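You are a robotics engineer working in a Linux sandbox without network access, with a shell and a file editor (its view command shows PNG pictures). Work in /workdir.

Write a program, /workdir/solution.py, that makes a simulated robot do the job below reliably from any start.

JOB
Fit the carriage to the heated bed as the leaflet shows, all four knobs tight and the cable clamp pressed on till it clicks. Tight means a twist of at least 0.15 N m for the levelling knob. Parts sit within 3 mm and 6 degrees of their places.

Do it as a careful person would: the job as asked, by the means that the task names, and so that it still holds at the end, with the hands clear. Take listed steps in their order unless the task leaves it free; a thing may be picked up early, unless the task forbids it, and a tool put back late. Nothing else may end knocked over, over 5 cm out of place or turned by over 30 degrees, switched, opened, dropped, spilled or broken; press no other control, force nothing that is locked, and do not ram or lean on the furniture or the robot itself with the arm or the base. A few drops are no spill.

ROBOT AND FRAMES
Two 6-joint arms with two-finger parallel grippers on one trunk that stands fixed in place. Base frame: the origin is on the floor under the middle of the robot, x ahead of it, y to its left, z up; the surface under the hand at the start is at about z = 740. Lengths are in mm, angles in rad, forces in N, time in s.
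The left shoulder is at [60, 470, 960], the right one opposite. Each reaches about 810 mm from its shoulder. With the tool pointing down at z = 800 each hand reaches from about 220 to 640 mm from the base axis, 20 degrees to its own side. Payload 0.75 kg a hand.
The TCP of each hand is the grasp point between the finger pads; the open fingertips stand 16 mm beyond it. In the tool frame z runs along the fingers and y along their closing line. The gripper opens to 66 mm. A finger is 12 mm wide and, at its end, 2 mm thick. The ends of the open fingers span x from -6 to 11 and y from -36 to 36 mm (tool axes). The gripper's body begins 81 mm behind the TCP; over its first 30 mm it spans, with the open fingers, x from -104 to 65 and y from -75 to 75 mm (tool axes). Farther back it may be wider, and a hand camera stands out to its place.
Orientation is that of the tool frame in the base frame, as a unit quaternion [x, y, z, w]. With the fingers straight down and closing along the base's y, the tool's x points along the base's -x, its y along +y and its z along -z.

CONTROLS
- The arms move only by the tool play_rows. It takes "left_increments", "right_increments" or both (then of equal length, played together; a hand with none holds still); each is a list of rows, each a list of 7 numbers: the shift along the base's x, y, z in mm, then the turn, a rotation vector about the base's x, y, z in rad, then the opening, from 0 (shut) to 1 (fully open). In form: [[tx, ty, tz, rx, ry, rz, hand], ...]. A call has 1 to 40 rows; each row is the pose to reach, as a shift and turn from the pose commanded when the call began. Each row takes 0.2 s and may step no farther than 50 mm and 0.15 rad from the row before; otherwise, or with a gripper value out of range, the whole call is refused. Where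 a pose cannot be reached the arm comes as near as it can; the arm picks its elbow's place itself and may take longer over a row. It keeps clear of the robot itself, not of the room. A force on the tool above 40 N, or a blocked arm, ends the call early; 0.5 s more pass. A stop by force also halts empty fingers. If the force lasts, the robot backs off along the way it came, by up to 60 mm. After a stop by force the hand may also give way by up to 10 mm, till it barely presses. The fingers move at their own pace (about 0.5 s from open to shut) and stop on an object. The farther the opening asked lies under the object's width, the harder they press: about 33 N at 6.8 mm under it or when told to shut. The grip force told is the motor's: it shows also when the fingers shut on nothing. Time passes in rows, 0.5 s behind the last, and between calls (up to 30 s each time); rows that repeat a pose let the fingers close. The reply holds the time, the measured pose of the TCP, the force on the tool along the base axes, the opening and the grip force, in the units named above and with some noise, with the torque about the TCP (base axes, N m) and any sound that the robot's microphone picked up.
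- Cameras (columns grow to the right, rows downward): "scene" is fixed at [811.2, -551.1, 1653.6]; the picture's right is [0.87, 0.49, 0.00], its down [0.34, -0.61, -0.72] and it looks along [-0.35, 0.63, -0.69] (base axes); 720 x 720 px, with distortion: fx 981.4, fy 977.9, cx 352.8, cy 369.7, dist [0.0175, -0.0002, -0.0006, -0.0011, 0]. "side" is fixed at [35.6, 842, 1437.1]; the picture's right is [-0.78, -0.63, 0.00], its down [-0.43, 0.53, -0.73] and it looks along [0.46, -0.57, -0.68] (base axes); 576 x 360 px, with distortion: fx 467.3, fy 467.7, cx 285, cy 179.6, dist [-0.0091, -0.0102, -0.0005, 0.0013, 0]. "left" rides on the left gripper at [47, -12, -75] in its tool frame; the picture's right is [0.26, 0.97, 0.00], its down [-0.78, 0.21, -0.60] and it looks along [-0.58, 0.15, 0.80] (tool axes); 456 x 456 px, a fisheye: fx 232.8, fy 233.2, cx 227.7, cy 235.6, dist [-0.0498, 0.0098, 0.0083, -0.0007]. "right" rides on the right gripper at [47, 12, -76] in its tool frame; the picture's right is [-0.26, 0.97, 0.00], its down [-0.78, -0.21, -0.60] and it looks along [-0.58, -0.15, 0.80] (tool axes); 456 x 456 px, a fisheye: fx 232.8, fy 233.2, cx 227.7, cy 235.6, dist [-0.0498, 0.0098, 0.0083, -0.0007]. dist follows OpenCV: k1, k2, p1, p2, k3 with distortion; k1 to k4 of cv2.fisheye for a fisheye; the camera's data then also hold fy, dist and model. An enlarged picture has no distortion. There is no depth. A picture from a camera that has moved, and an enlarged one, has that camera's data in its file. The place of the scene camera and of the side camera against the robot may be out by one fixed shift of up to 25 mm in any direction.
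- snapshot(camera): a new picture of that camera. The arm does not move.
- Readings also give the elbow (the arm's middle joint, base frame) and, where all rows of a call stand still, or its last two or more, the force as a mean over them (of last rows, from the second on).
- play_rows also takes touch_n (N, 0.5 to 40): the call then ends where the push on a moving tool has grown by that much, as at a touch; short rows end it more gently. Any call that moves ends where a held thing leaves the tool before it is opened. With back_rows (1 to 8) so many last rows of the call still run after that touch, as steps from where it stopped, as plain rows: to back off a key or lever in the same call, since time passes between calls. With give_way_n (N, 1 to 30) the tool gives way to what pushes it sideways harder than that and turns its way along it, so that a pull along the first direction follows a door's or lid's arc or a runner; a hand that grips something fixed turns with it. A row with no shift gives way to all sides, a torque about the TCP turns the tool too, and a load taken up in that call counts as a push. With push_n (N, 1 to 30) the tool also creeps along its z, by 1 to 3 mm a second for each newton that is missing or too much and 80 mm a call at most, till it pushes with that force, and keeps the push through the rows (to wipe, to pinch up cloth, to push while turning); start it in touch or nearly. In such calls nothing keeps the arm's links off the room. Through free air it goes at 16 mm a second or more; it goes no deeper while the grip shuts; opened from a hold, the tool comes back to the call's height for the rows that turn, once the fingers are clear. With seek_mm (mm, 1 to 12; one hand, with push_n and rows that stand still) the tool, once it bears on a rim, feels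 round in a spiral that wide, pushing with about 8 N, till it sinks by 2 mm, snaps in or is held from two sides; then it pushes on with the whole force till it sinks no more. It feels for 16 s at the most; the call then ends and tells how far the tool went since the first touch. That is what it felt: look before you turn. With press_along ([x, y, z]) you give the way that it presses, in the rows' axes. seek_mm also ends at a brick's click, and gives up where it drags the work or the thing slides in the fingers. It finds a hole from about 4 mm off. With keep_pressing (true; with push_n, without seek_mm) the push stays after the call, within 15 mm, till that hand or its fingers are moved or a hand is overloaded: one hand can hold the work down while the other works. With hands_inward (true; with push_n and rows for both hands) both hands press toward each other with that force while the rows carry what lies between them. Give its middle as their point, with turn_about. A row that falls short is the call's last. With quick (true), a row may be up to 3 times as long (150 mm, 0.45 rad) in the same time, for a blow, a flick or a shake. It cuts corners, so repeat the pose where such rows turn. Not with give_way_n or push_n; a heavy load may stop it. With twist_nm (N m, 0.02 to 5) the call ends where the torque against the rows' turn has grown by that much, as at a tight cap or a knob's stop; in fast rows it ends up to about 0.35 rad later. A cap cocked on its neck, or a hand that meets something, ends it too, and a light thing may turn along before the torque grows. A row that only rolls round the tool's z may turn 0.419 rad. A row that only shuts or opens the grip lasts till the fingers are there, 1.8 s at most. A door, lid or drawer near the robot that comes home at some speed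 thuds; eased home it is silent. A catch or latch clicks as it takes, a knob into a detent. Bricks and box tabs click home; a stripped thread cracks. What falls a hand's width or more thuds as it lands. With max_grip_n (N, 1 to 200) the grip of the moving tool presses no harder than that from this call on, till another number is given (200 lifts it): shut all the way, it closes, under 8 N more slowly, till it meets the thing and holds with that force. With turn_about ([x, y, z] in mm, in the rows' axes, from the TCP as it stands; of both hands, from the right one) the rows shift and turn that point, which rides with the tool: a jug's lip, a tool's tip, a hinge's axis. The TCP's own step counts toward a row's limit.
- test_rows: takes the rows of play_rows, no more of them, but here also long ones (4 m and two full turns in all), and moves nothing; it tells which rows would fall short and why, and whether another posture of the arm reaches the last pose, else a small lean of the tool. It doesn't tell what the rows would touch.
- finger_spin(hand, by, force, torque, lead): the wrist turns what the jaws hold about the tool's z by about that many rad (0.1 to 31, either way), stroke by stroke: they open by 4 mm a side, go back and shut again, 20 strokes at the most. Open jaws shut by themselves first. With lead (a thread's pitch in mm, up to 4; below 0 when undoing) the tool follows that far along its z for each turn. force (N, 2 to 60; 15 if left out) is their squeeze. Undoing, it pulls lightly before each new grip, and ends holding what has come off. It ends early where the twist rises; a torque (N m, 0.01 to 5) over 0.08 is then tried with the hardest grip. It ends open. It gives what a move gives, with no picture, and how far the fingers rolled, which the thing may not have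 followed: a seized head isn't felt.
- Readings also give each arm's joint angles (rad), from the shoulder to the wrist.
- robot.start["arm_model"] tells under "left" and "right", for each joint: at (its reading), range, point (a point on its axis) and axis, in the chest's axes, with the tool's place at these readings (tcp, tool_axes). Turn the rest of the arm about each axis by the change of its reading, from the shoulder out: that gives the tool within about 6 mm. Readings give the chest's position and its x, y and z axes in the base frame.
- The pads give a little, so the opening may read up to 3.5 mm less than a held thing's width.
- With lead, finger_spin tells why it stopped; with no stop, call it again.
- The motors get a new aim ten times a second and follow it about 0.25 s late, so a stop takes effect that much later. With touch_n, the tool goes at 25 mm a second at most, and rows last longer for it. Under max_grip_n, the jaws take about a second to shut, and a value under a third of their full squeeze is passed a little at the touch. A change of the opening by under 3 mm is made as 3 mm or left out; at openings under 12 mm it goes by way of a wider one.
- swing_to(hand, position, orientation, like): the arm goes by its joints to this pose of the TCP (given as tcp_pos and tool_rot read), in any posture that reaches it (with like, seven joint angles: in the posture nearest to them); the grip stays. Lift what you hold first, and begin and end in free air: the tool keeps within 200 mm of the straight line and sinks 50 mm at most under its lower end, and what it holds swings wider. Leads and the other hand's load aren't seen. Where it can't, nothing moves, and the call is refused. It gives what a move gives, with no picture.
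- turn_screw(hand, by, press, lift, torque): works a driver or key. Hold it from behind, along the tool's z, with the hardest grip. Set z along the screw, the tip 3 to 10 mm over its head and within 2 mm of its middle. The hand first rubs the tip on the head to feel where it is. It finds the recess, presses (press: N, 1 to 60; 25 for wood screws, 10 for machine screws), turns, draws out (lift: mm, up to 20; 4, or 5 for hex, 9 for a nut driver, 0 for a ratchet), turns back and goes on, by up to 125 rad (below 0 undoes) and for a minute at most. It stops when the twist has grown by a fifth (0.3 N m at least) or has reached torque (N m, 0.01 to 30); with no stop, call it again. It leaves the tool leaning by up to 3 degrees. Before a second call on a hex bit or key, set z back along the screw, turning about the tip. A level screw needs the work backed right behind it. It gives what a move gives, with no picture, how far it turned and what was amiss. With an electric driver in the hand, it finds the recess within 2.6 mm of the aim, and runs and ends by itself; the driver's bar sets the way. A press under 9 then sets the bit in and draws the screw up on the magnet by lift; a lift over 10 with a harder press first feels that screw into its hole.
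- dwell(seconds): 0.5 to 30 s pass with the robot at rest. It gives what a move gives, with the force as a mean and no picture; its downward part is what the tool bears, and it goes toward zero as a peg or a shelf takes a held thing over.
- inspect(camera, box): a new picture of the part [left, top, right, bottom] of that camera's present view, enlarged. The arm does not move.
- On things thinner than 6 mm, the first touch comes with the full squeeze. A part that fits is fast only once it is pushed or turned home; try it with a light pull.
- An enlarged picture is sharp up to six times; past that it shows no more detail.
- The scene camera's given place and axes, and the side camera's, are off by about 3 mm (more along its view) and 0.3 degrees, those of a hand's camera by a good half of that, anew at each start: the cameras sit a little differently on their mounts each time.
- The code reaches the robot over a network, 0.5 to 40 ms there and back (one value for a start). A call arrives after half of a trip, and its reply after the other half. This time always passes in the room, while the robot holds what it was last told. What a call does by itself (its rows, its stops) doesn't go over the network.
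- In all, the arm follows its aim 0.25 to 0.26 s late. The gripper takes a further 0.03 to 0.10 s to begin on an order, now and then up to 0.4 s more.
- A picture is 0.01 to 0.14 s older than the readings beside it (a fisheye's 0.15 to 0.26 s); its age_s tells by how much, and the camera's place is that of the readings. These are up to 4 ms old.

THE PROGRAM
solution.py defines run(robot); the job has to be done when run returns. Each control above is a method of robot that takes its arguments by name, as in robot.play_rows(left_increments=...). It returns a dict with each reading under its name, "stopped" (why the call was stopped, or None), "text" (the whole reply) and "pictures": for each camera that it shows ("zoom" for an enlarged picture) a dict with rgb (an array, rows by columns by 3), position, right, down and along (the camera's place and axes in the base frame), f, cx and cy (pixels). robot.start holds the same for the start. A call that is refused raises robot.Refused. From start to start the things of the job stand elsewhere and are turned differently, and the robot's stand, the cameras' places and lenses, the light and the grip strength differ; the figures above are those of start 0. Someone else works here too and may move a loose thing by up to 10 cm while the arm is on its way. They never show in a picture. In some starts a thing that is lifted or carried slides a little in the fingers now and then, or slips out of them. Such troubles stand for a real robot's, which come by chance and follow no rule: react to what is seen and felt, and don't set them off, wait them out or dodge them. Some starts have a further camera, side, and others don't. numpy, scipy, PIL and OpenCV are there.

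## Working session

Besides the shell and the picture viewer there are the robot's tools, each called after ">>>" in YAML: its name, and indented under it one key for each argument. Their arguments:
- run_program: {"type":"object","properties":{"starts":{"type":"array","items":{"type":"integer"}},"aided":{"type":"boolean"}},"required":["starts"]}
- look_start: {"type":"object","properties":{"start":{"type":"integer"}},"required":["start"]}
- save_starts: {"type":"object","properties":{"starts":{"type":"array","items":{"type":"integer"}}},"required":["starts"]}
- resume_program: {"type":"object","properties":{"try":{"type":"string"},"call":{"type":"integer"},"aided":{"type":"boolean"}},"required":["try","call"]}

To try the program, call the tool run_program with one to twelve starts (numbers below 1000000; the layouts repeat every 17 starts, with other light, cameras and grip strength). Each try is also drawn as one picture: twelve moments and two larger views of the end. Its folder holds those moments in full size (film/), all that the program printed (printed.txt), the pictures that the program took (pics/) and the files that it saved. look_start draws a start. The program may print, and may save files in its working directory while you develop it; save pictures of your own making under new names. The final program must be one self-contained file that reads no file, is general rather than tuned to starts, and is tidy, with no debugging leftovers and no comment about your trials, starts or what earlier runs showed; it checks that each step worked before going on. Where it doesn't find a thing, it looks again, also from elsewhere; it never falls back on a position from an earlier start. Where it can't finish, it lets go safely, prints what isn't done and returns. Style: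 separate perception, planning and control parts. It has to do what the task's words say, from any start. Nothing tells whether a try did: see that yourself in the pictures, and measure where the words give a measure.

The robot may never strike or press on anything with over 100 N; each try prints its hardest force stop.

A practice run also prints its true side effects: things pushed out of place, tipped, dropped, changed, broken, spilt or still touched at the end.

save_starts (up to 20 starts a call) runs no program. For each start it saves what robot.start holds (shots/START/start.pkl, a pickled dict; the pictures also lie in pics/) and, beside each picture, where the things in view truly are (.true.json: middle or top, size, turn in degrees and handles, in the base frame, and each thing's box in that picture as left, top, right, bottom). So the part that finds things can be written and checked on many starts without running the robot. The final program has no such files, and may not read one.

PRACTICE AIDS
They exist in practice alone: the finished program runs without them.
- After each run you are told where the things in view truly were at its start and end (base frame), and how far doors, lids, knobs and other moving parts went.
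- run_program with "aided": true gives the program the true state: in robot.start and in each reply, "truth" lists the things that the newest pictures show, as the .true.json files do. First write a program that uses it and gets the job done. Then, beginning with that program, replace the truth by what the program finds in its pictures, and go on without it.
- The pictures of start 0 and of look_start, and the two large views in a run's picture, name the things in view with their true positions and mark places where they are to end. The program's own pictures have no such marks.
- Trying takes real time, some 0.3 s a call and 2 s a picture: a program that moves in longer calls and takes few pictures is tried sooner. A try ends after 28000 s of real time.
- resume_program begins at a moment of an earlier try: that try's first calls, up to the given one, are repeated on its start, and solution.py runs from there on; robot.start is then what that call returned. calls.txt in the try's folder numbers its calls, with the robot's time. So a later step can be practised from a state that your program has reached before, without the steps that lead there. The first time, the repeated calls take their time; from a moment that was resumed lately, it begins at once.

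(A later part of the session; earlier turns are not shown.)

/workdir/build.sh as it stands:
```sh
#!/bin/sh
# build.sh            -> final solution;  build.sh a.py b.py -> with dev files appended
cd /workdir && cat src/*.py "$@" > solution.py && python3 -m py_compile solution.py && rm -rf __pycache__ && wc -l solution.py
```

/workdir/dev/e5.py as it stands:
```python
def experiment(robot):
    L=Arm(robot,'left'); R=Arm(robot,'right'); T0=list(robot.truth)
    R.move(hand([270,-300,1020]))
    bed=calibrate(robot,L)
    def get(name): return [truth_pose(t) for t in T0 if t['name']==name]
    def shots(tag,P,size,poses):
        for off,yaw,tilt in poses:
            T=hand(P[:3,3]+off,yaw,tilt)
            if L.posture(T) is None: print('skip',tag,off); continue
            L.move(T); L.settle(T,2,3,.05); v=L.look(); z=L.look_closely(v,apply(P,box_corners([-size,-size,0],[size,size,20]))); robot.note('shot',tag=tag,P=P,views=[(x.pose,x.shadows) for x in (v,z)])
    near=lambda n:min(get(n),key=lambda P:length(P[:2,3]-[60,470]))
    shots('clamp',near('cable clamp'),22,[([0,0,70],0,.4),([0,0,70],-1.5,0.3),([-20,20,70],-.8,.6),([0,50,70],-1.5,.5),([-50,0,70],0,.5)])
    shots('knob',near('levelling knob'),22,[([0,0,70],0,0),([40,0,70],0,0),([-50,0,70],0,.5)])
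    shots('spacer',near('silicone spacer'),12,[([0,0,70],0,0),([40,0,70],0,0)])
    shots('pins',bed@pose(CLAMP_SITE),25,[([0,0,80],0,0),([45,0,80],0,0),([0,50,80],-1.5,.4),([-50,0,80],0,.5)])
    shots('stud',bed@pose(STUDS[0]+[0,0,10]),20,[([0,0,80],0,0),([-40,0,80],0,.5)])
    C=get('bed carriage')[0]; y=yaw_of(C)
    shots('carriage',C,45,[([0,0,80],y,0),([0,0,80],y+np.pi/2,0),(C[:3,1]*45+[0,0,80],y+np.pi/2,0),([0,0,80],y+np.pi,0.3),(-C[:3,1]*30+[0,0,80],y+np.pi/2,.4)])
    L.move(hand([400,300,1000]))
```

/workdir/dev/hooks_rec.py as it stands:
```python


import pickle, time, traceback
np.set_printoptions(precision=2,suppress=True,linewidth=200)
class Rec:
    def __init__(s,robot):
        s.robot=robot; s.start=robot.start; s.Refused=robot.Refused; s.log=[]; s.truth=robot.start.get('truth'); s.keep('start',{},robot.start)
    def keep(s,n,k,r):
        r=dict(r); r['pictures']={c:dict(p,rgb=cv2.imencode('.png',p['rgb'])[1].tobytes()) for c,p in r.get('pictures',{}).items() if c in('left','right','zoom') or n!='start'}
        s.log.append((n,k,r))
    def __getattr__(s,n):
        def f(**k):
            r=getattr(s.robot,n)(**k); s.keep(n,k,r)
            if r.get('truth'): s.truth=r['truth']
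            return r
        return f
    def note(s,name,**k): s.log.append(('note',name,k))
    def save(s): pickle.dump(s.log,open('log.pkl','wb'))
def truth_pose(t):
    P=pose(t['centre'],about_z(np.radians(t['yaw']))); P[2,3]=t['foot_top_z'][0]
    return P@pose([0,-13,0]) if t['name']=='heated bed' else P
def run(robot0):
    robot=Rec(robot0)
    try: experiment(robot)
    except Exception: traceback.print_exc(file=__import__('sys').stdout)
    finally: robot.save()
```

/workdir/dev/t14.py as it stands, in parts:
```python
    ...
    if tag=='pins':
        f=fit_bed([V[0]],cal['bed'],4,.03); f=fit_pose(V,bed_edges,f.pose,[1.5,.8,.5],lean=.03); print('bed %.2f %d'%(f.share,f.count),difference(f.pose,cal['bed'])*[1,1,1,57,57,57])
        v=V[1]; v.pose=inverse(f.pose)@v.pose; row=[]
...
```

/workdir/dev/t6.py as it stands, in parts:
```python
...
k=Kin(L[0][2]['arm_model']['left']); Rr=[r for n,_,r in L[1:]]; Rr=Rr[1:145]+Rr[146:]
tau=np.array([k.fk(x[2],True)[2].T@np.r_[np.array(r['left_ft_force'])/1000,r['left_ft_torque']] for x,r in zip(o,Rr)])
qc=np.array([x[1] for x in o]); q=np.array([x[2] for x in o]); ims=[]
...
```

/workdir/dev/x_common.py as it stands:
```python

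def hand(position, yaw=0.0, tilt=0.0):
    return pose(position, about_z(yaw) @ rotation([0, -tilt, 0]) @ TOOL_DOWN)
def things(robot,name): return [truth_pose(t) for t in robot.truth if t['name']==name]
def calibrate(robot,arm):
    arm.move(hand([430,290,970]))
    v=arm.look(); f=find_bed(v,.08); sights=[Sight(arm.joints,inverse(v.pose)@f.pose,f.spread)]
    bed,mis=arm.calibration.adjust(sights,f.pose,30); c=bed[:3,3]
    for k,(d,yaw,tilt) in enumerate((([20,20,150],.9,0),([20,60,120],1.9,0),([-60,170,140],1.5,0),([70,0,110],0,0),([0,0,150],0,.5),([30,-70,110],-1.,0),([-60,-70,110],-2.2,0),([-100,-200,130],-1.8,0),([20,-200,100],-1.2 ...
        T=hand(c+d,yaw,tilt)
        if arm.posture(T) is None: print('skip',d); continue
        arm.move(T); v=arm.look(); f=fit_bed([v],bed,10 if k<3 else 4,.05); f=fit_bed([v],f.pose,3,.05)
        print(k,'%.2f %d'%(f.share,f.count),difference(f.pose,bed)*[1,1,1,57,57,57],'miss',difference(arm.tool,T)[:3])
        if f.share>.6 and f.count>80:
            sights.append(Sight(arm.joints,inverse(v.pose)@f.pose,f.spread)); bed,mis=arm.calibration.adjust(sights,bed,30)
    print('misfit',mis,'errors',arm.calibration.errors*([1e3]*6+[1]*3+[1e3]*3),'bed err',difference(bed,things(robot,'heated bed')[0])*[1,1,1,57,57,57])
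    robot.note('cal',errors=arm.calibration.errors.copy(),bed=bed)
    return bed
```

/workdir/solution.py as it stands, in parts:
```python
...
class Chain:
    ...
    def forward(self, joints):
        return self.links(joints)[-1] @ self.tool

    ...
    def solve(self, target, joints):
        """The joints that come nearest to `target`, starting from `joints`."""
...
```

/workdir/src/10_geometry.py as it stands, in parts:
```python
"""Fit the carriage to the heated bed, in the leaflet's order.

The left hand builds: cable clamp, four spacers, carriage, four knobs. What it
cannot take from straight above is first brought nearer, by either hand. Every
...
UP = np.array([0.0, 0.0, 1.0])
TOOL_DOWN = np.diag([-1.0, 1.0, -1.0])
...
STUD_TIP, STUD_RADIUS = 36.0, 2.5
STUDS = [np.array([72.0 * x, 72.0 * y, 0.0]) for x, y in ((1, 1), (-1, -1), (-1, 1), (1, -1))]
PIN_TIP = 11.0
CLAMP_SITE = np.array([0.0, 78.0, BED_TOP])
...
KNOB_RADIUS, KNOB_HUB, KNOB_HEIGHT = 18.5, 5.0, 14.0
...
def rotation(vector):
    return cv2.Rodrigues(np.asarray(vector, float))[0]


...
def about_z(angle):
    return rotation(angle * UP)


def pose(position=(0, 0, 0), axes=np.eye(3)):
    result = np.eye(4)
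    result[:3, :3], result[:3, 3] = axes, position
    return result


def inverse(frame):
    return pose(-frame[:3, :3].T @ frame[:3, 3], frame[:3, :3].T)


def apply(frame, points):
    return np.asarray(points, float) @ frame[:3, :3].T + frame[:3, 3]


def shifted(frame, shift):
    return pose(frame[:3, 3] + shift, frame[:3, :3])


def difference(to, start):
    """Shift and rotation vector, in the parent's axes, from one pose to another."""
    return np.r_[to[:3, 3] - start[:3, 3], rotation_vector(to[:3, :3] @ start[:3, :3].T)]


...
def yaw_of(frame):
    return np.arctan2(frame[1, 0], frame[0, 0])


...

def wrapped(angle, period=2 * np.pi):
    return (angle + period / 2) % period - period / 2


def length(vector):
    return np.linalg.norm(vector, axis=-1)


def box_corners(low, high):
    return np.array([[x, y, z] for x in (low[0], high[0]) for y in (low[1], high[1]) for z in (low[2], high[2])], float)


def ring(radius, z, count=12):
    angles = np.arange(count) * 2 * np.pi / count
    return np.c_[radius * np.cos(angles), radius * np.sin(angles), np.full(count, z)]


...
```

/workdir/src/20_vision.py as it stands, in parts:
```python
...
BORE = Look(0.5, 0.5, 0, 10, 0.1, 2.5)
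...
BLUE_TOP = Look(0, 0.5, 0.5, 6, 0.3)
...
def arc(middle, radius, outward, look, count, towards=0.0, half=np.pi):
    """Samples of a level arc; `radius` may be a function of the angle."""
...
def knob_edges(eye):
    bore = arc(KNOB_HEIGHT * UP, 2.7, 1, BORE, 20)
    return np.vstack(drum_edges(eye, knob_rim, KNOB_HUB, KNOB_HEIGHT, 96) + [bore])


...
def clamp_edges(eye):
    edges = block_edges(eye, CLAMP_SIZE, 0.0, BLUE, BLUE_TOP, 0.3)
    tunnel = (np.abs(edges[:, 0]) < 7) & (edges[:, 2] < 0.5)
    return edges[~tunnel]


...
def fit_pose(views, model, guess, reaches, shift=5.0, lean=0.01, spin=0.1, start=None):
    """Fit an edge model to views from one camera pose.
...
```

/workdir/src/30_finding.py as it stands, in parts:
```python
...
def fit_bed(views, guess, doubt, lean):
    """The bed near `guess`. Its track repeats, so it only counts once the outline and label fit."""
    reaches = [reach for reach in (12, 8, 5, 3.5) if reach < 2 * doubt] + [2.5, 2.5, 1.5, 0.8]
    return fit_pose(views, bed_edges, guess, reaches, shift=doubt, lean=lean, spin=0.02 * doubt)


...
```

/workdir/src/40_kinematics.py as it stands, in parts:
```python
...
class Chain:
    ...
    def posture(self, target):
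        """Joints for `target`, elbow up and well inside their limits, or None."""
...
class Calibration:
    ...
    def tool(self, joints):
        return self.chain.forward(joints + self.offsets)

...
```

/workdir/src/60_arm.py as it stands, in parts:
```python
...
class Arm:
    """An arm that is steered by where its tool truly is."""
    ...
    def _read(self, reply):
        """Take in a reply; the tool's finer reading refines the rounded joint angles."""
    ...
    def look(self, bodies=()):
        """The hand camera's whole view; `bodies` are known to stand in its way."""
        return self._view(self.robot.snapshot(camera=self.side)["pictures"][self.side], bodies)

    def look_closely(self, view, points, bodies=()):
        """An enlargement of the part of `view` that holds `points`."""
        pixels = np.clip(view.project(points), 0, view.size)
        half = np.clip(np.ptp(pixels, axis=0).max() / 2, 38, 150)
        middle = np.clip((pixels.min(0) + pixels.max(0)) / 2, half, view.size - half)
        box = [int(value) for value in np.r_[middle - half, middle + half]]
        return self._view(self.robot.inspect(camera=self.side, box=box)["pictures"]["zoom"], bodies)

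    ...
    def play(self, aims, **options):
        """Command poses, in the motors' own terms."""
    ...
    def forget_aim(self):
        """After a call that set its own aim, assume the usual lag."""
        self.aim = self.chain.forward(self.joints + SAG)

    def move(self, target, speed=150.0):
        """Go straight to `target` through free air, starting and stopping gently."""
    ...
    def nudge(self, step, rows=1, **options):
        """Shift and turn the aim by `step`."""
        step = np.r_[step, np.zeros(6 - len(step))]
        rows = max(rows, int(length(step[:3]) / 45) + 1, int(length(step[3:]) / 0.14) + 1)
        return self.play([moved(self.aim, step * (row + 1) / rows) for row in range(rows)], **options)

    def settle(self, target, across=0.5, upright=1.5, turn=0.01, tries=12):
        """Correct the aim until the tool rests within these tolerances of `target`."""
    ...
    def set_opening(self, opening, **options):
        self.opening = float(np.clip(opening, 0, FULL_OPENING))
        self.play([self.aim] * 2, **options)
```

View /workdir/v/a.png

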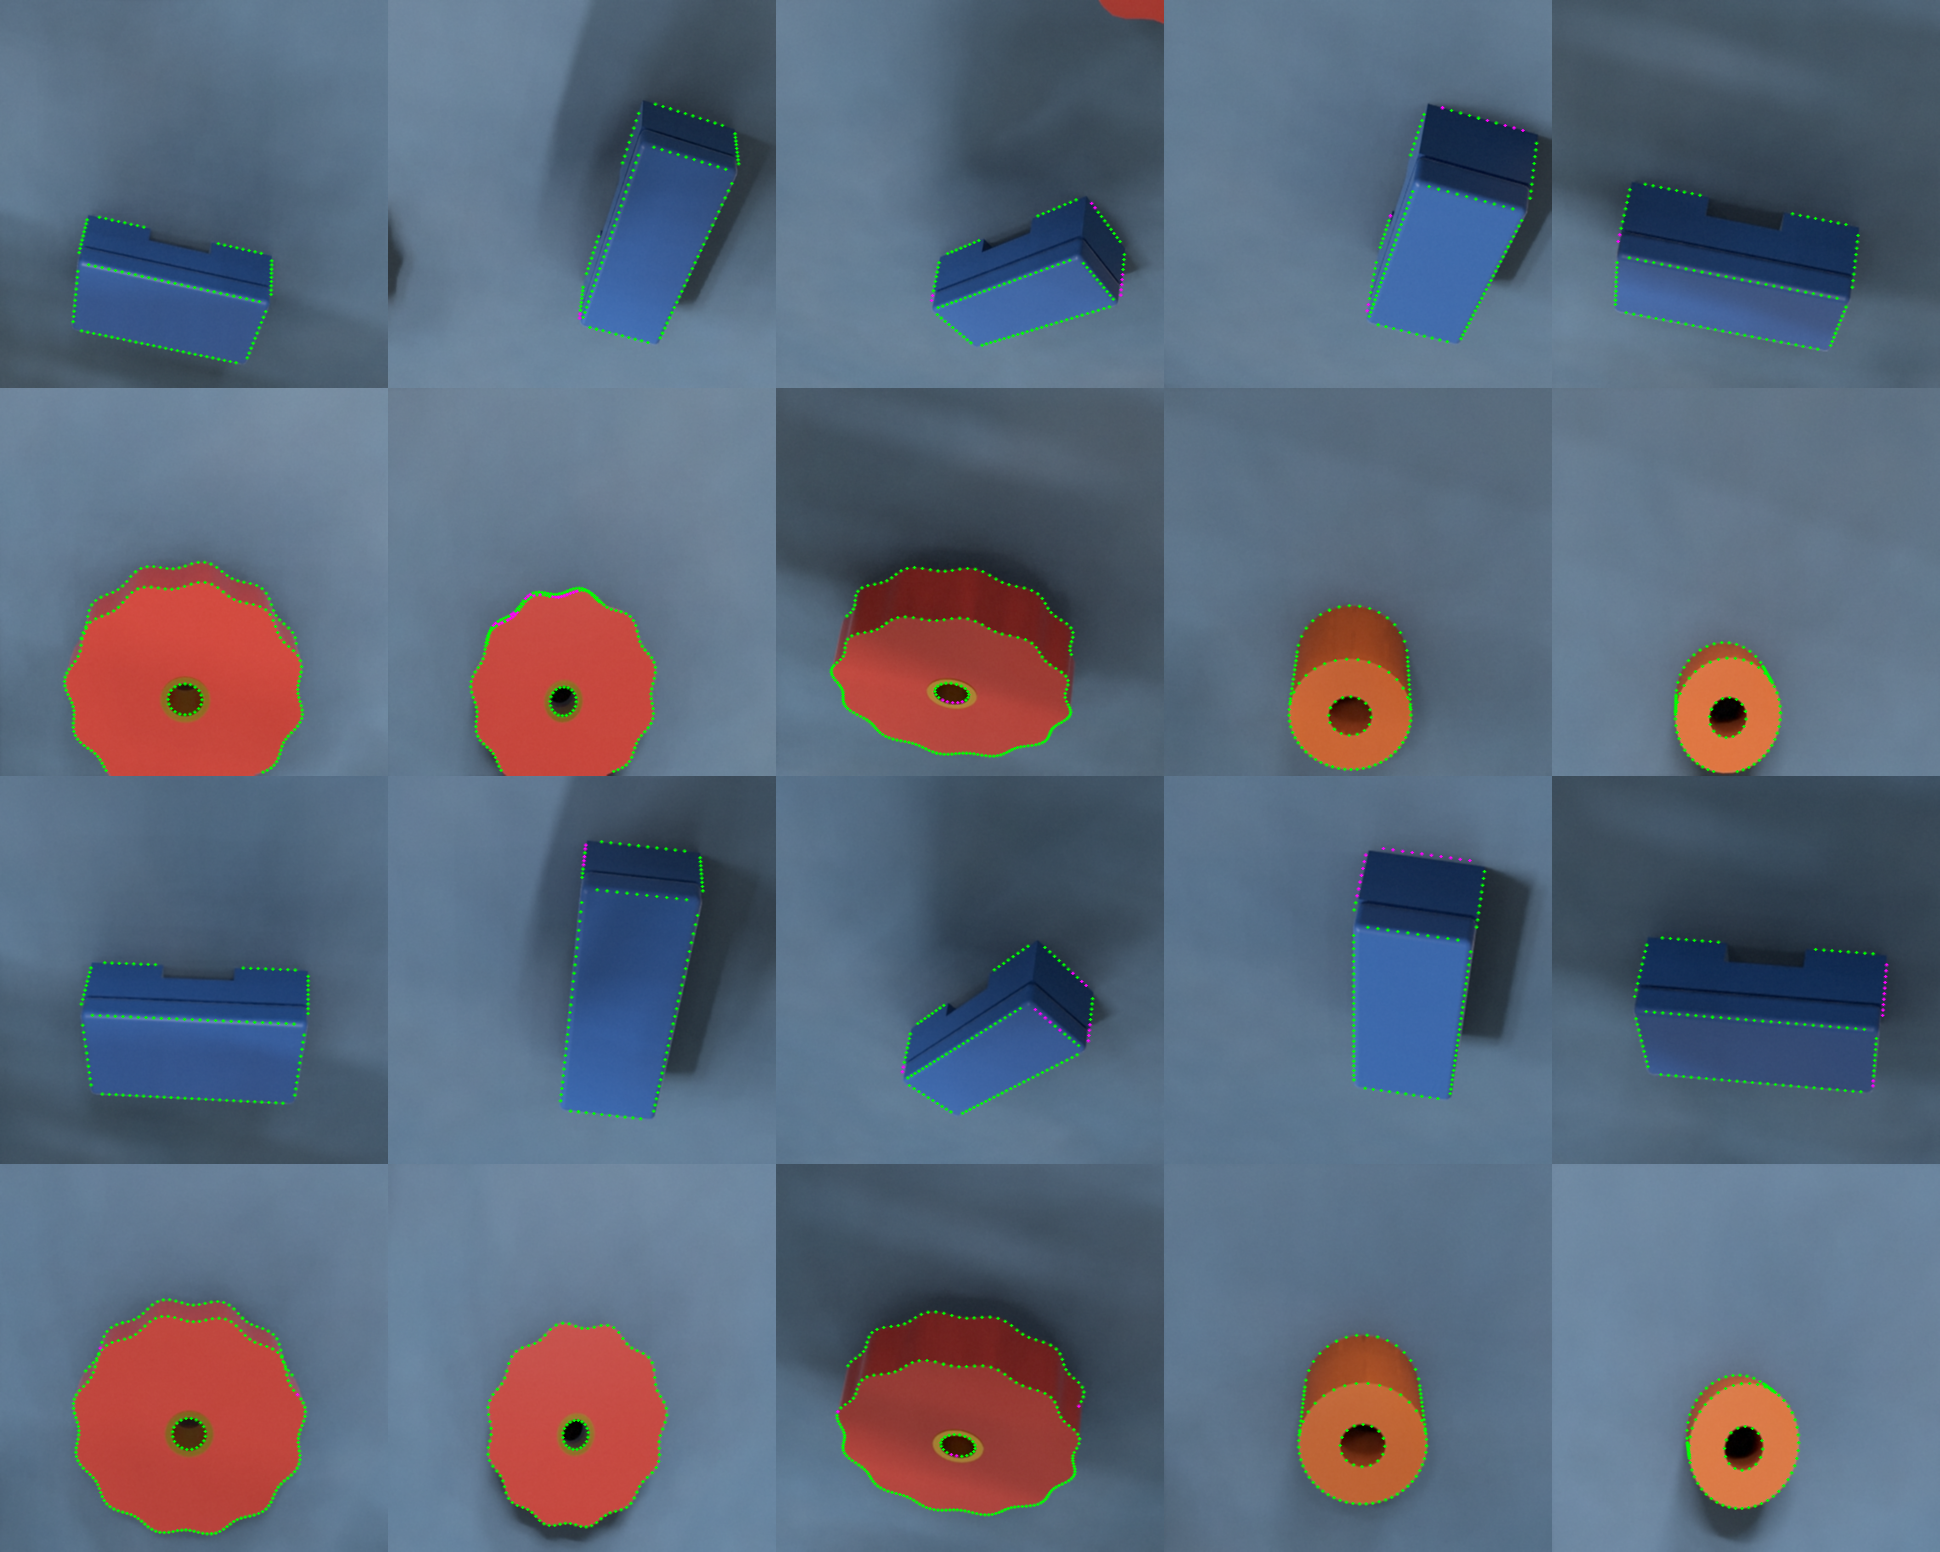

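```bash
cd /workdir && python3 - <<'E'
s=open('src/20_vision.py').read()
s=s.replace('bore = arc(KNOB_HEIGHT * UP, 2.7, 1, BORE, 20)','bore = arc(KNOB_HEIGHT * UP, 2.8, 1, BORE, 20)').replace('BLUE, BLUE_TOP, 0.3)','BLUE, BLUE_TOP, 0.18)')
open('src/20_vision.py','w').write(s)
s=open('src/10_geometry.py').read()
s=s.replace('''def wrapped(''','''def hand(position, yaw=0.0, tilt=0.0):
    """A tool pose. At yaw 0 the camera is on the robot's side, and tilt swings the fingers away from it."""
    return pose(position, about_z(yaw) @ rotation([0, -tilt, 0]) @ TOOL_DOWN)


def wrapped(''')
open('src/10_geometry.py','w').write(s)
s=open('dev/x_common.py').read()
s=s[s.index('def things'):]
open('dev/x_common.py','w').write('\n'+s)
E
cat > dev/e6.py <<'E'
def experiment(robot):
    L=Arm(robot,'left'); R=Arm(robot,'right'); T0=list(robot.truth); S={}
    R.move(hand([260,-400,1020]))
    S['bed']=calibrate(robot,L); fix=S['bed']@inverse([truth_pose(t) for t in T0 if t['name']=='heated bed'][0])
    D=[1,1,1,57.3,57.3,57.3]
    def say(*a): print('[%d %.0f]'%(len([1 for x in robot.log if x[0]!='note'])-1,L.reply['clock']),*a)
    def tr(name,near):
        c=[t for t in robot.truth if t['name']==name]
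        t=min(c,key=lambda t:length(apply(fix,t['centre'])-near)) if c else None
        return t and (t['centre'],t['yaw'],t['tilt'])
    def text(): return L.reply['text'][:L.reply['text'].find('clock')]+' | '.join(l for l in L.reply['text'].split('\n') if 'sound' in l or 'left_ft' in l)
    def zoomfit(v,model,P,size,**k):
        views=[L.look_closely(v,apply(P,box_corners([-size,-size,0],[size,size,18])))]+([v] if size>30 else [])
        f=fit_pose(views,model,P,[5,3,2,1,.6],**k); robot.note('fit',P=f.pose,tag=model.__name__,views=[(x.pose,x.shadows) for x in ([v,views[0]])]); return f
    def pick(name,model,size,width,tip,yaw_rel=None,margin=14):
        L.move(hand([400,150,930]) if name!='bed carriage' else hand([400,450,930])); L.look()
        c=[fix@P for P in things(robot,name) if name=='bed carriage' or length(P[:2,3]-(inverse(fix)@S['bed'])[:2,3])>115]
        P=min(c,key=lambda P:length(P[:2,3]-[60,470]))
        others=[apply(fix,t['centre']) for t in robot.truth if 5<length(apply(fix,t['centre'])[:2]-P[:2,3])<80]
        yaw=yaw_of(P)+yaw_rel if yaw_rel is not None else max(np.arange(-1.5,1.5,.2),key=lambda y:min([99]+[length(o[:2]-P[:2,3]-s*28*about_z(y)[:2,1]) for o in others for s in(1,-1)])-abs(y))
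        for tilt in (0,.1,.2,.3,.4,.5):
            if yaw_rel is None and tilt: yaw=np.arctan2(P[1,3]-470,P[0,3]-60)
            G=lambda P:hand(P[:3,3]+[0,0,tip]+(16*np.cos(tilt)+6*np.sin(tilt))*UP-about_z(yaw)[:,0]*9*np.sin(tilt),yaw,tilt)
            if L.posture(shifted(G(P),about_z(yaw)[:,0]*4)) is not None: break
        L.opening=width+margin; L.move(shifted(G(P),[0,0,55])); L.settle(shifted(G(P),[0,0,50]),2,4,.03); v=L.look()
        P=min([fix@X for X in things(robot,name)],key=lambda X:length(X[:3,3]-P[:3,3]))
        f=zoomfit(v,model,P,size,lean=.003,spin=.1); say('pick',name,'tilt',tilt,'%.2f %d'%(f.share,f.count),difference(f.pose,P)*D); P=f.pose
        if yaw_rel is not None: yaw=yaw_of(P)+yaw_rel
        L.move(shifted(G(P),[0,0,25]),60); L.settle(shifted(G(P),[0,0,22]),.7,4,.015); L.move(shifted(G(P),[0,0,3]),40); L.settle(G(P),.8,1,.015)
        say(' at',difference(L.tool,G(P))*D); held=inverse(L.tool)@P; held[1,3]=0
        L.set_opening(0); say(' width',L.width,L.reply['left_grasp_force'],difference(L.tool,G(P))*D)
        f=zoomfit(L.look(),model,L.tool@held,size,lean=.03,spin=.1); say(' in hand','%.2f %d'%(f.share,f.count),difference(inverse(L.tool)@f.pose,held)*D,held[:3,3]); held=inverse(L.tool)@f.pose
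        L.move(shifted(L.tool,[0,0,55]),80); say(' lifted',L.width,text())
        return held
    def place(name,model,size,held,site,tipz,yaw,round_=True):
        def goal(h):
            g=S['bed']@pose([site[0],site[1],h]); 
            if round_:
                for d in(0,.3,-.3,.6,-.6):
                    T=g@inverse(held); tz=T[:3,1]; g2=g@pose(axes=about_z(yaw+d-np.arctan2(-tz[0],tz[1])))
                    if L.posture(g2@inverse(held)) is not None: return g2
            return g
        hover=tipz+3
        L.move(shifted(goal(hover)@inverse(held),[0,0,max(20,52-hover)]),120); L.move(shifted(goal(hover)@inverse(held),[0,0,10]),60)
        for it in range(7):
            body=[apply(L.tool@held,np.vstack([ring(size,0),ring(size,18)]))] if size<30 else []
            v=L.look(body); b=fit_bed([v],S['bed'],2,.01); v.shadows=v.shadows[:2]
            f=zoomfit(v,model,L.tool@held,size,lean=.02,spin=.05); h2=inverse(L.tool)@f.pose
            say(' bed %.2f %d'%(b.share,b.count),difference(b.pose,S['bed'])*D,'part %.2f %d'%(f.share,f.count),difference(h2,held)*D); held=h2; S['bed']=b.pose
            e=difference(goal(hover),f.pose); say('  err',e*D,L.width)
            if length(e[:2])<.45 and abs(e[2])<1.5 and abs(e[5])<.01: break
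            L.settle(goal(hover)@inverse(held),.35,1.,.008)
        return goal(hover)@inverse(held),held
    def descend(T,depth,step=1.5):
        z0=L.aim[2,3]-L.tool[2,3]
        for i in range(60):
            e=difference(T,L.tool); lagz=z0-(L.aim[2,3]-L.tool[2,3]); print('    d %.1f lat'%e[2],e[:2],'lag %.1f'%lagz,L.reply['left_ft_force'],text() if 'sound' in L.reply['text'] and 'none' not in L.reply['text'] else '')
            if e[2]>depth or lagz>10: break
            lat=e[:2]*(.8 if e[2]<6 else .5*max(0,1-.5/length(e[:2])))
            L.nudge(np.r_[lat,-(step if e[2]<7 else 4)])
    def release(width):
        L.set_opening(width+14); L.move(shifted(L.tool,[0,0,60]),80); v=L.look(); return v
    bedyaw=yaw_of(S['bed'])
    held=pick('cable clamp',clamp_edges,21,36,4,np.pi/2)
    T,held=place('cable clamp',clamp_edges,21,held,CLAMP_SITE,PIN_TIP,0,False); descend(T,12)
    for F in(8,16,25):
        L.play([L.aim]*8,push_n=F,press_along=[0,0,-1]); L.forget_aim(); say('push',F,difference(T,L.tool)*D,L.reply['text'])
        if 'click' in L.reply['text']: break
    v=release(36); say(tr('cable clamp',T[:3,3])); zoomfit(v,clamp_edges,S['bed']@pose(CLAMP_SITE),21)
    for stud in STUDS:
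        held=pick('silicone spacer',spacer_edges,10,16,4)
        T,held=place('silicone spacer',spacer_edges,10,held,stud,STUD_TIP,np.arctan2(stud[1],stud[0])+bedyaw); descend(T,35)
        v=release(16); say(tr('silicone spacer',T[:3,3])); zoomfit(v,spacer_edges,S['bed']@pose(stud+[0,0,3]),10)
    held=pick('bed carriage',carriage_edges,50,10,10,np.pi/2,10)
    T,held=place('bed carriage',carriage_edges,50,held,[0,0],STUD_TIP+1,0,False); descend(T,20)
    v=release(6); say(tr('bed carriage',T[:3,3])); zoomfit(v,carriage_edges,S['bed']@pose([0,0,21]),50)
    for stud in STUDS[:2]:
        held=pick('levelling knob',knob_edges,21,37,4)
        T,held=place('levelling knob',knob_edges,21,held,stud,STUD_TIP,np.arctan2(stud[1],stud[0])+bedyaw); descend(T,14)
        for i in range(4):
            say('before spin',L.joints); r=robot.finger_spin(hand='left',by=31,force=15,torque=.25,lead=.8); L._read(r); L.forget_aim(); say('spin',difference(T,L.tool)*D,r['text']); L.opening=L.width
            L.look(); say(tr('levelling knob',T[:3,3]),tr('heated bed',T[:3,3]))
            if 'twist' in r['text'] or 'tight' in r['text']: break
        v=release(37); zoomfit(v,knob_edges,S['bed']@pose(stud+[0,0,25]),21)
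    L.move(hand([400,300,1000]))
E
./build.sh dev/hooks_rec.py dev/x_common.py dev/e6.py
```

```text
948 solution.py
```

>>> run_program:
  starts: [16]
  aided: true

```text
start 16: the program ran to its end; ended at 918 s after 993 calls; force stops 0; side effects: none; picture: runs/010_start16/film.png
truly, at the start (base frame, mm): heated bed middle [472.0, 296.0, 758.0], turned -98.0 degrees; bed carriage middle [481.0, 538.0, 752.0], turned -83.0 degrees; silicone spacer middle [314.0, 170.0, 749.0], turned -112.0 degrees; silicone spacer middle [354.0, 66.0, 749.0], turned -120.0 degrees; silicone spacer middle [440.0, -43.0, 749.0], turned -109.0 degrees; silicone spacer middle [300.0, -11.0, 749.0], turned -120.0 degrees; cable clamp middle [478.0, 55.0, 747.0], turned -87.0 degrees; levelling knob middle [421.0, 110.0, 747.0], turned -86.0 degrees; levelling knob middle [410.0, 23.0, 747.0], turned -109.0 degrees; levelling knob middle [541.0, 113.0, 747.0], turned -98.0 degrees; levelling knob middle [604.0, 112.0, 747.0], turned -102.0 degrees; terminal block middle [370.0, -280.0, 750.0], turned -90.0 degrees; plug-in relay middle [370.0, -335.0, 751.0], turned -90.0 degrees; plug-in relay middle [370.0, -390.0, 751.0], turned -90.0 degrees; main board middle [490.0, -370.0, 752.0], turned -90.0 degrees
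truly, at the end (base frame, mm): heated bed middle [461.0, 298.0, 758.0], turned -97.0 degrees; bed carriage middle [473.0, 322.0, 773.0], turned -85.0 degrees; silicone spacer middle [511.0, 219.0, 752.0], turned 179.0 degrees; silicone spacer middle [408.0, 387.0, 751.0], turned -139.0 degrees; silicone spacer middle [413.0, 253.0, 751.0], turned 126.0 degrees; silicone spacer middle [540.0, 359.0, 750.0], turned -101.0 degrees; cable clamp middle [537.0, 288.0, 754.0], turned -95.0 degrees; levelling knob middle [620.0, 219.0, 747.0], turned 26.0 degrees; levelling knob middle [408.0, 371.0, 769.0], turned 67.0 degrees; levelling knob middle [541.0, 113.0, 747.0], turned -98.0 degrees; levelling knob middle [604.0, 112.0, 747.0], turned -102.0 degrees; plug-in relay middle [370.0, -390.0, 751.0], turned -90.0 degrees; plug-in relay middle [370.0, -335.0, 751.0], turned -90.0 degrees; terminal block middle [370.0, -280.0, 750.0], turned -90.0 degrees; main board middle [490.0, -370.0, 752.0], turned -90.0 degrees; controller casing middle [490.0, -530.0, 769.0], turned -90.0 degrees
th: 66.1
right_grasp_force: 0.1
right_joint angles: [0.319, -0.52, 0.0, 2.138, 0.014, 1.478, 0.319]
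right_elbow: [-31.9, -501.0, 1249.8]
chest position: [-0.0, 0.0, 960.1]
chest axes: [[1.0, 0.0, 0.0], [0.0, 1.0, 0.0], [0.0, 0.0, 1.0]]
fingers rolled: 0.0
strokes: 0
stopped: the grip shut on nothing
[984 902] ([408.0, 371.0, 769.0], 67.0, 2) ([461.0, 298.0, 758.0], -97.0, 0)
[984 902] before spin [ 0.24  0.34  2.09  0.03  0.72 -1.71]
[985 904] spin [  -1.07   -1.41    3.8     1.69   -0.37 -120.74] clock: 904.5
left_tcp_pos: [395.4, 382.4, 794.6]
left_tool_rot: [0.823, 0.569, -0.014, 0.0]
left_ft_force: [1.4, -0.9, 0.5]
left_mean force: [1.02, -0.89, 1.04]
left_ft_torque: [0.11, 0.2, -0.06]
left_grip_width: 0.0
left_grasp_force: 26.0
left_joint angles: [0.243, 0.339, 0.0, 2.098, 0.031, 0.723, -1.714]
left_elbow: [211.0, 432.0, 1223.1]
right_tcp_pos: [259.6, -401.3, 1035.8]
right_tool_rot: [0.001, 1.0, 0.013, 0.019]
right_ft_force: [0.1, 0.4, -1.0]
right_mean force: [-0.05, 0.08, -0.28]
right_ft_torque: [-0.02, 0.01, -0.03]
right_grip_width: 66.1
right_grasp_force: 0.0
right_joint angles: [0.319, -0.52, 0.0, 2.138, 0.014, 1.478, 0.319]
right_elbow: [-31.9, -501.0, 1249.8]
chest position: [-0.0, 0.0, 960.1]
chest axes: [[1.0, 0.0, 0.0], [0.0, 1.0, 0.0], [0.0, 0.0, 1.0]]
fingers rolled: 0.0
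strokes: 0
stopped: the jaws are shut, and hold nothing
[986 904] ([408.0, 371.0, 769.0], 67.0, 2) ([461.0, 298.0, 758.0], -97.0, 0)
[986 904] before spin [ 0.24  0.34  2.09  0.03  0.73 -1.72]
[987 907] spin [  -1.07   -1.49    3.81    1.68   -0.37 -120.75] clock: 906.6
left_tcp_pos: [395.4, 382.5, 794.6]
left_tool_rot: [0.823, 0.569, -0.014, 0.0]
left_ft_force: [1.2, -0.9, 1.2]
left_mean force: [0.74, -0.76, 0.77]
left_ft_torque: [0.08, 0.15, -0.06]
left_grip_width: 0.0
left_grasp_force: 25.6
left_joint angles: [0.243, 0.339, 0.0, 2.098, 0.031, 0.723, -1.714]
left_elbow: [211.0, 432.0, 1223.1]
right_tcp_pos: [259.6, -401.3, 1035.8]
right_tool_rot: [0.001, 1.0, 0.013, 0.019]
right_ft_force: [0.6, 0.4, 0.4]
right_mean force: [-0.09, 0.0, 0.0]
right_ft_torque: [-0.02, -0.03, 0.0]
right_grip_width: 66.1
right_grasp_force: 0.0
right_joint angles: [0.319, -0.52, 0.0, 2.138, 0.014, 1.478, 0.319]
right_elbow: [-31.9, -501.0, 1249.8]
chest position: [-0.0, 0.0, 960.1]
chest axes: [[1.0, 0.0, 0.0], [0.0, 1.0, 0.0], [0.0, 0.0, 1.0]]
fingers rolled: 0.0
strokes: 0
stopped: the jaws are shut, and hold nothing
[988 907] ([408.0, 371.0, 769.0], 67.0, 2) ([461.0, 298.0, 758.0], -97.0, 0)
```

```bash
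cd /workdir && grep -v -E '^(right_|chest|left_elbow|left_tool_rot|left_joint)' runs/010_start16/printed.txt | cut -c1-200 | head -120
```

```text
0 0.89 1041 [ 0.55  0.91  0.21  0.18  0.48 -0.02] miss [ 2.89 -2.77  4.91]
1 0.83 885 [-2.88  1.05 -0.39 -0.55 -0.19 -0.06] miss [ 4.19 -2.78  4.08]
2 1.00 309 [-0.54  0.16 -0.36  1.27  0.52 -0.22] miss [ 0.87 -1.09  0.23]
3 0.98 898 [-0.5  -0.11  0.42  0.21 -0.2   0.05] miss [-3.34 -2.09 -1.45]
4 0.94 713 [ 0.93 -0.48  0.94 -0.14  0.04 -0.11] miss [ 1.26 -1.61  1.72]
5 0.71 812 [ 0.44  0.02  0.05  0.05  0.02 -0.05] miss [ 0.34 -1.89  2.16]
6 0.89 779 [ 0.72 -0.11  1.06  0.2   0.05 -0.05] miss [ 3.13 -0.69 -0.44]
7 1.00 78 [-0.01  3.2  -3.14  1.92 -2.28 -0.33] miss [-0.74  0.46 -1.01]
8 1.00 118 [ 1.21  0.96 -0.56  0.22 -0.73 -0.03] miss [-0.19  3.51 -3.29]
9 0.00 0 [0. 0. 0. 0. 0. 0.] miss [ 0.56  1.29 -9.62]
misfit [1.94 2.62 3.31 2.98 2.04 1.52 0.77 1.76 1.74] errors [  0.05  -3.06  -4.75 -20.65 -38.29  -9.24   2.42   1.91   0.54   4.39  -1.84  -0.35] bed err [12.8   3.56  0.8   0.    0.    0.1 ]
[29 65] pick cable clamp tilt 0.1 1.00 108 [ 1.3  -2.23  1.69  0.02 -0.08  0.76]
[40 75]  at [-0.37  0.12  0.1   0.37  0.16  0.05]
[41 77]  width 35.3 33.1 [-0.18 -0.5  -1.49  0.08  0.01 -0.24]
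[43 77]  in hand 1.00 68 [ 0.24  0.01 -1.44 -0.01 -0.13 -0.26] [ 0.75  0.   20.64]
[44 79]  lifted 35.3 left_ft_force: [0.7, -1.0, -7.7] | left_ft_torque: [-0.21, -0.21, 0.02]
[48 86]  bed 0.97 520 [-0.67 -0.02  0.65  0.03 -0.31  0.04] part 0.99 67 [ 1.21 -0.01  0.9   0.1  -0.28  0.29]
[48 86]   err [ 2.82 -1.24 -9.24  0.24 -0.05  0.35] 35.3
[62 94]  bed 0.93 462 [ 0.43 -0.06 -1.03 -0.08 -0.19 -0.02] part 0.99 67 [-0.06  0.03  0.14  0.03 -0.   -0.01]
[62 94]   err [-2.83 -0.06 -1.99  0.06  0.23  0.04] 35.3
[73 101]  bed 0.97 483 [ 0.45  0.08  0.95  0.06 -0.03  0.05] part 0.99 67 [ 0.06 -0.   -0.06  0.1   0.13  0.06]
[73 101]   err [ 0.73 -0.04  0.32 -0.02 -0.52 -0.02] 35.3
[87 110]  bed 0.92 460 [-1.67  0.39 -0.53  0.    0.25 -0.01] part 0.99 67 [ 0.01 -0.09 -0.04  0.03 -0.13  0.03]
[87 110]   err [-2.39 -0.1  -0.58  0.04  0.51 -0.08] 35.3
[98 116]  bed 0.95 475 [ 0.35 -0.14  0.63 -0.01 -0.03  0.  ] part 0.99 67 [-0.   -0.    0.02  0.    0.15 -0.01]
[98 116]   err [-0.04 -0.73  0.84  0.07  0.13 -0.04] 35.3
[101 117]  bed 0.95 476 [-0.02  0.02 -0.02  0.   -0.01  0.  ] part 0.99 67 [-0.    0.01 -0.02  0.03 -0.14  0.02]
[101 117]   err [-0.08 -0.71  0.7   0.12  0.27 -0.02] 35.3
[115 126]  bed 0.97 491 [ 0.4  -0.29  0.32 -0.02 -0.09  0.  ] part 0.99 67 [ 0.17 -0.    0.26  0.03  0.17  0.05]
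[115 126]   err [ 1.44 -0.08 -0.36 -0.06 -0.31  0.12] 35.1
    d -0.7 lat [ 0.04 -0.22] lag 0.0 [-13.8, 6.4, 2.3] 
    d -1.3 lat [-0.69  0.21] lag 2.0 [-14.6, 5.8, 3.1] 
    d -0.9 lat [-0.92  0.29] lag 3.2 [-9.3, 3.8, 4.5] 
    d -0.6 lat [-1.43  0.32] lag 4.3 [-6.4, 1.8, 4.7] 
    d 0.1 lat [-1.35  0.51] lag 5.2 [0.3, -0.1, 4.3] 
    d 1.5 lat [-0.86  0.25] lag 5.2 [3.8, -0.3, 4.8] 
    d 2.0 lat [-0.8   0.01] lag 6.2 [12.9, -5.1, 8.4] 
    d 2.0 lat [-0.78  0.01] lag 7.7 [11.0, -4.0, 10.6] 
    d 2.1 lat [-0.74 -0.03] lag 9.1 [10.0, -2.5, 11.6] 
    d 2.1 lat [-0.79 -0.03] lag 10.7 [10.6, -3.5, 11.3] 
[132 140] push 8 [-0.82  0.    2.11  0.29  0.98  0.08] clock: 139.7
left_tcp_pos: [539.1, 291.2, 771.1]
left_ft_force: [7.1, -2.4, 12.8]
left_mean force: [8.47, -2.59, 13.27]
left_ft_torque: [-0.1, 0.37, -0.02]
left_grip_width: 35.1
left_grasp_force: 32.6
left joints allow a turn about the tool's z of: [3.316, -2.793]
[133 142] push 16 [-1.35 -0.05  2.4   0.32  1.27  0.06] clock: 141.8
left_tcp_pos: [539.6, 291.3, 770.8]
left_ft_force: [-1.8, 1.5, 18.9]
left_mean force: [1.42, 0.27, 19.36]
left_ft_torque: [0.03, 0.38, 0.04]
left_grip_width: 35.1
left_grasp_force: 32.7
left joints allow a turn about the tool's z of: [3.316, -2.793]
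[134 144] push 25 [-5.86  1.33  4.64  0.72  2.55  0.1 ] clock: 143.9
left_tcp_pos: [544.2, 290.0, 768.3]
left_ft_force: [-9.9, 4.2, 28.6]
left_mean force: [-8.44, 4.23, 25.2]
left_ft_torque: [0.13, 0.55, 0.07]
left_grip_width: 35.3
left_grasp_force: 33.0
left joints allow a turn about the tool's z of: [3.316, -2.793]
[137 147] ([547.0, 285.0, 753.0], -98.0, 66)
[146 156] pick silicone spacer tilt 0 1.00 104 [-0.33 -1.44  1.02 -0.15 -0.12  0.  ]
[164 171]  at [ 0.26 -0.48  0.12  0.23  0.11 -0.06]
[165 172]  width 12.2 33.0 [ 0.06 -1.55  0.26 -0.21  0.29 -0.16]
[167 172]  in hand 0.92 22 [-0.81 -0.64 -0.58  0.81 -0.37  0.  ] [ 0.26  0.   20.12]
[168 174]  lifted 12.2 left_ft_force: [-0.7, -0.4, -9.2] | left_ft_torque: [-0.14, -0.26, -0.06]
[172 181]  bed 0.76 468 [-0.56  0.12 -0.72  0.04  0.37 -0.15] part 0.83 20 [-0.03 -0.04  0.06  0.22  0.11  0.  ]
[172 181]   err [ -2.69   0.16 -11.69   0.27   0.78   0.15] 12.2
[180 186]  bed 0.68 438 [-0.07  0.47  0.22  0.01  0.05 -0.01] part 0.83 20 [ 0.01 -0.01  0.01  0.07  0.08  0.  ]
[180 186]   err [-0.15 -0.95  0.4  -0.24 -0.37  0.09] 12.2
[194 194]  bed 0.67 452 [-0.49 -0.   -0.16 -0.02 -0.01 -0.04] part 0.87 20 [-0.02 -0.01  0.03  0.04  0.01  0.  ]
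[194 194]   err [-1.54 -2.3  -2.44 -0.37 -0.28  0.07] 12.1
[207 202]  bed 0.69 432 [-0.3   0.45 -0.08 -0.02  0.03 -0.  ] part 0.87 20 [-0.    0.   -0.01 -0.01  0.03  0.  ]
[207 202]   err [-0.63 -0.61  0.6   0.03  0.07  0.28] 12.1
[210 203]  bed 0.69 430 [ 0.12 -0.07  0.2   0.02 -0.01 -0.  ] part 0.87 20 [-0.    0.    0.01 -0.01  0.    0.  ]
[210 203]   err [-0.4  -0.81  0.9   0.03  0.05  0.27] 12.1
[224 212]  bed 0.67 445 [ 0.6  -0.64  0.52 -0.04 -0.04  0.01] part 0.87 20 [ 0.02 -0.01 -0.02  0.01  0.03  0.  ]
[224 212]   err [ 1.01 -1.7   0.85 -0.17 -0.35 -0.07] 12.1
[233 217]  bed 0.68 436 [-0.48  0.57 -0.68  0.03  0.06 -0.  ] part 0.87 20 [ 0.01 -0.01 -0.01 -0.   -0.02  0.  ]
[233 217]   err [-0.96 -0.05 -1.24  0.02  0.13 -0.16] 12.1
    d 0.0 lat [-0.36  0.38] lag 0.0 [8.6, -5.0, 1.1] 
    d 0.5 lat [-0.66  0.49] lag 1.0 [8.4, -4.0, 2.1] 
    d 1.5 lat [0.02 0.25] lag 1.5 [7.8, -4.5, 2.2] 
    d 1.6 lat [-0.16  0.2 ] lag 2.9 [12.7, -6.6, 7.0] 
    d 1.7 lat [-0.2   0.27] lag 4.3 [10.1, -5.6, 9.1] 
    d 1.6 lat [-0.3   0.38] lag 5.9 [9.5, -4.9, 8.7] 
    d 1.7 lat [-0.41  0.4 ] lag 7.3 [11.0, -6.5, 10.6] 
    d 1.8 lat [-0.55  0.43] lag 8.8 [9.7, -5.3, 11.7] 
    d 1.6 lat [-0.63  0.33] lag 10.4 [7.3, -4.2, 12.0] 
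[256 236] ([522.0, 216.0, 781.0], -144.0, 30)
[264 246] pick silicone spacer tilt 0 1.00 104 [ 0.17 -1.11  1.97 -0.12 -0.07 -0.01]
[280 260]  at [-0.24  0.75  0.19  0.5   0.16  0.07]
[281 261]  width 12.8 32.7 [0.03 0.66 0.28 0.45 0.12 0.08]
[283 261]  in hand 0.81 22 [-0.28 -0.63  0.09  0.85 -0.22  0.01] [-0.83  0.   20.18]
[284 263]  lifted 12.8 left_ft_force: [0.4, -0.3, -7.9] | left_ft_torque: [-0.28, -0.1, 0.04]
[289 275]  bed 0.72 613 [-0.09 -0.68  0.04  0.18  0.15 -0.03] part 0.71 20 [ 0.22 -0.26 -0.34  0.46 -0.16  0.  ]
[289 275]   err [ -3.16   0.81 -12.89  -0.35   0.67  -0.44] 12.8
[303 283]  bed 0.73 522 [ 0.2   0.08 -0.19 -0.03  0.1   0.13] part 0.64 18 [ 0.14 -0.08 -0.2   0.14  0.02  0.  ]
[303 283]   err [ 1.46  1.    0.69 -0.22 -0.56 -0.15] 12.8
[317 292]  bed 0.73 537 [ 0.18 -0.54  0.58 -0.05 -0.05 -0.12] part 0.64 18 [ 0.01 -0.    0.    0.03  0.04  0.  ]
[317 292]   err [-0.45  1.54 -0.1   0.13  0.01  0.26] 12.6
[331 301]  bed 0.73 534 [ 0.66  0.07  0.05 -0.01 -0.09 -0.01] part 0.64 18 [-0.01  0.01  0.02  0.03  0.02  0.01]
[331 301]   err [ 0.22  1.25 -0.34 -0.04 -0.07  0.3 ] 12.6
[345 310]  bed 0.73 541 [-1.26  0.18 -0.51  0.03  0.13  0.  ] part 0.67 18 [-0.05  0.06  0.07 -0.17 -0.02 -0.01]
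[345 310]   err [-1.31  1.56  0.4   0.05 -0.06  0.05] 12.6
[358 318]  bed 0.74 537 [-0.02 -0.05 -0.06  0.02 -0.01 -0.13] part 0.67 18 [-0.04  0.03  0.06 -0.04 -0.01 -0.01]
[358 318]   err [-0.55  1.66  0.66  0.09 -0.22  0.15] 12.6
[372 327]  bed 0.70 530 [ 0.15 -0.18 -0.23  0.04  0.03  0.1 ] part 0.65 17 [-0.08  0.04  0.16 -0.05  0.05 -0.  ]
[372 327]   err [-0.67  0.12  0.06  0.12 -0.14 -0.22] 12.6
    d 0.1 lat [ 0.86 -0.52] lag 0.0 [2.8, -0.3, -2.1] 
    d 0.0 lat [ 0.55 -0.59] lag 1.6 [-3.6, -0.2, 0.9] 
    d -0.0 lat [-0.34 -0.38] lag 3.1 [-8.3, 2.9, 1.6] 
    d -0.2 lat [-0.76 -0.32] lag 4.8 [-4.3, 1.3, 3.9] 
    d 1.0 lat [-0.97  0.48] lag 5.1 [-5.6, 1.9, 5.2] 
    d 1.7 lat [-0.93  0.55] lag 5.8 [-5.9, 2.0, 5.1] 
    d 2.5 lat [-2.2   0.58] lag 6.5 [2.3, 0.7, 7.5] 
```

View /workdir/runs/010_start16/film.png

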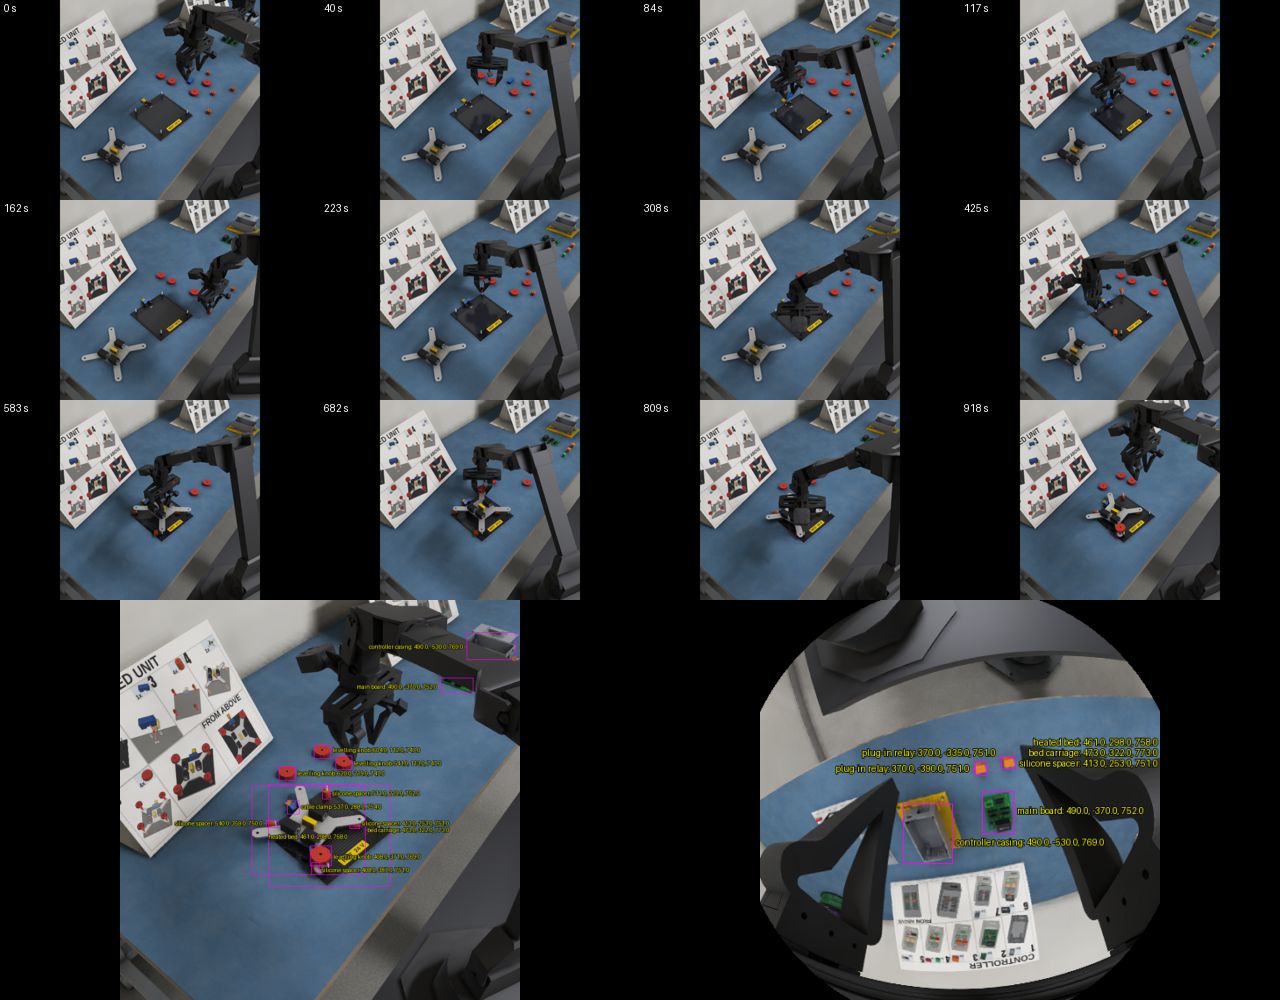

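```bash
cd /workdir && cat > dev/e7.py <<'E'
def experiment(robot):
    L=Arm(robot,'left'); R=Arm(robot,'right'); rng=np.random.default_rng(0)
    R.move(hand([260,-400,1020]))
    bed=calibrate(robot,L); y=yaw_of(bed)
    for stud in (STUDS[0],STUDS[1]):
        T=hand(apply(bed,stud+[0,0,75]),np.clip(wrapped(np.arctan2(stud[1],stud[0])+y),-2.2,1.9))
        L.opening=20; L.move(shifted(T,[0,0,30])); L.move(T,60)
        def rec(tag):
            L.look(); robot.note('m',aim=L.aim.copy(),joints=L.joints.copy(),tag=tag,T=T)
        rec('first')
        for i in range(3): L.play([L.aim]*3); rec('hold')
        q0=L.chain.solve(L.aim,L.joints)
        for j in range(6):
            amp=[.012,.035,.022,.02,.025,.025][j]
            for s in (.33,.66,1,.66,.33,0,-.33,-.66,-1,-.66,-.33,0):
                q=q0.copy(); q[j]+=s*amp; A=L.chain.forward(q); L.play([A,A,A]); rec('j%d'%j)
        for i in range(6):
            L.nudge(rng.uniform(-6,6,3)); rec('quick'); L.play([L.aim]*2); rec('after')
    L.move(hand([400,300,1000]))
E
./build.sh dev/hooks_rec.py dev/x_common.py dev/e7.py; sed -i 's/^    print(k,/    0 and print(k,/' solution.py
```

```text
882 solution.py
```

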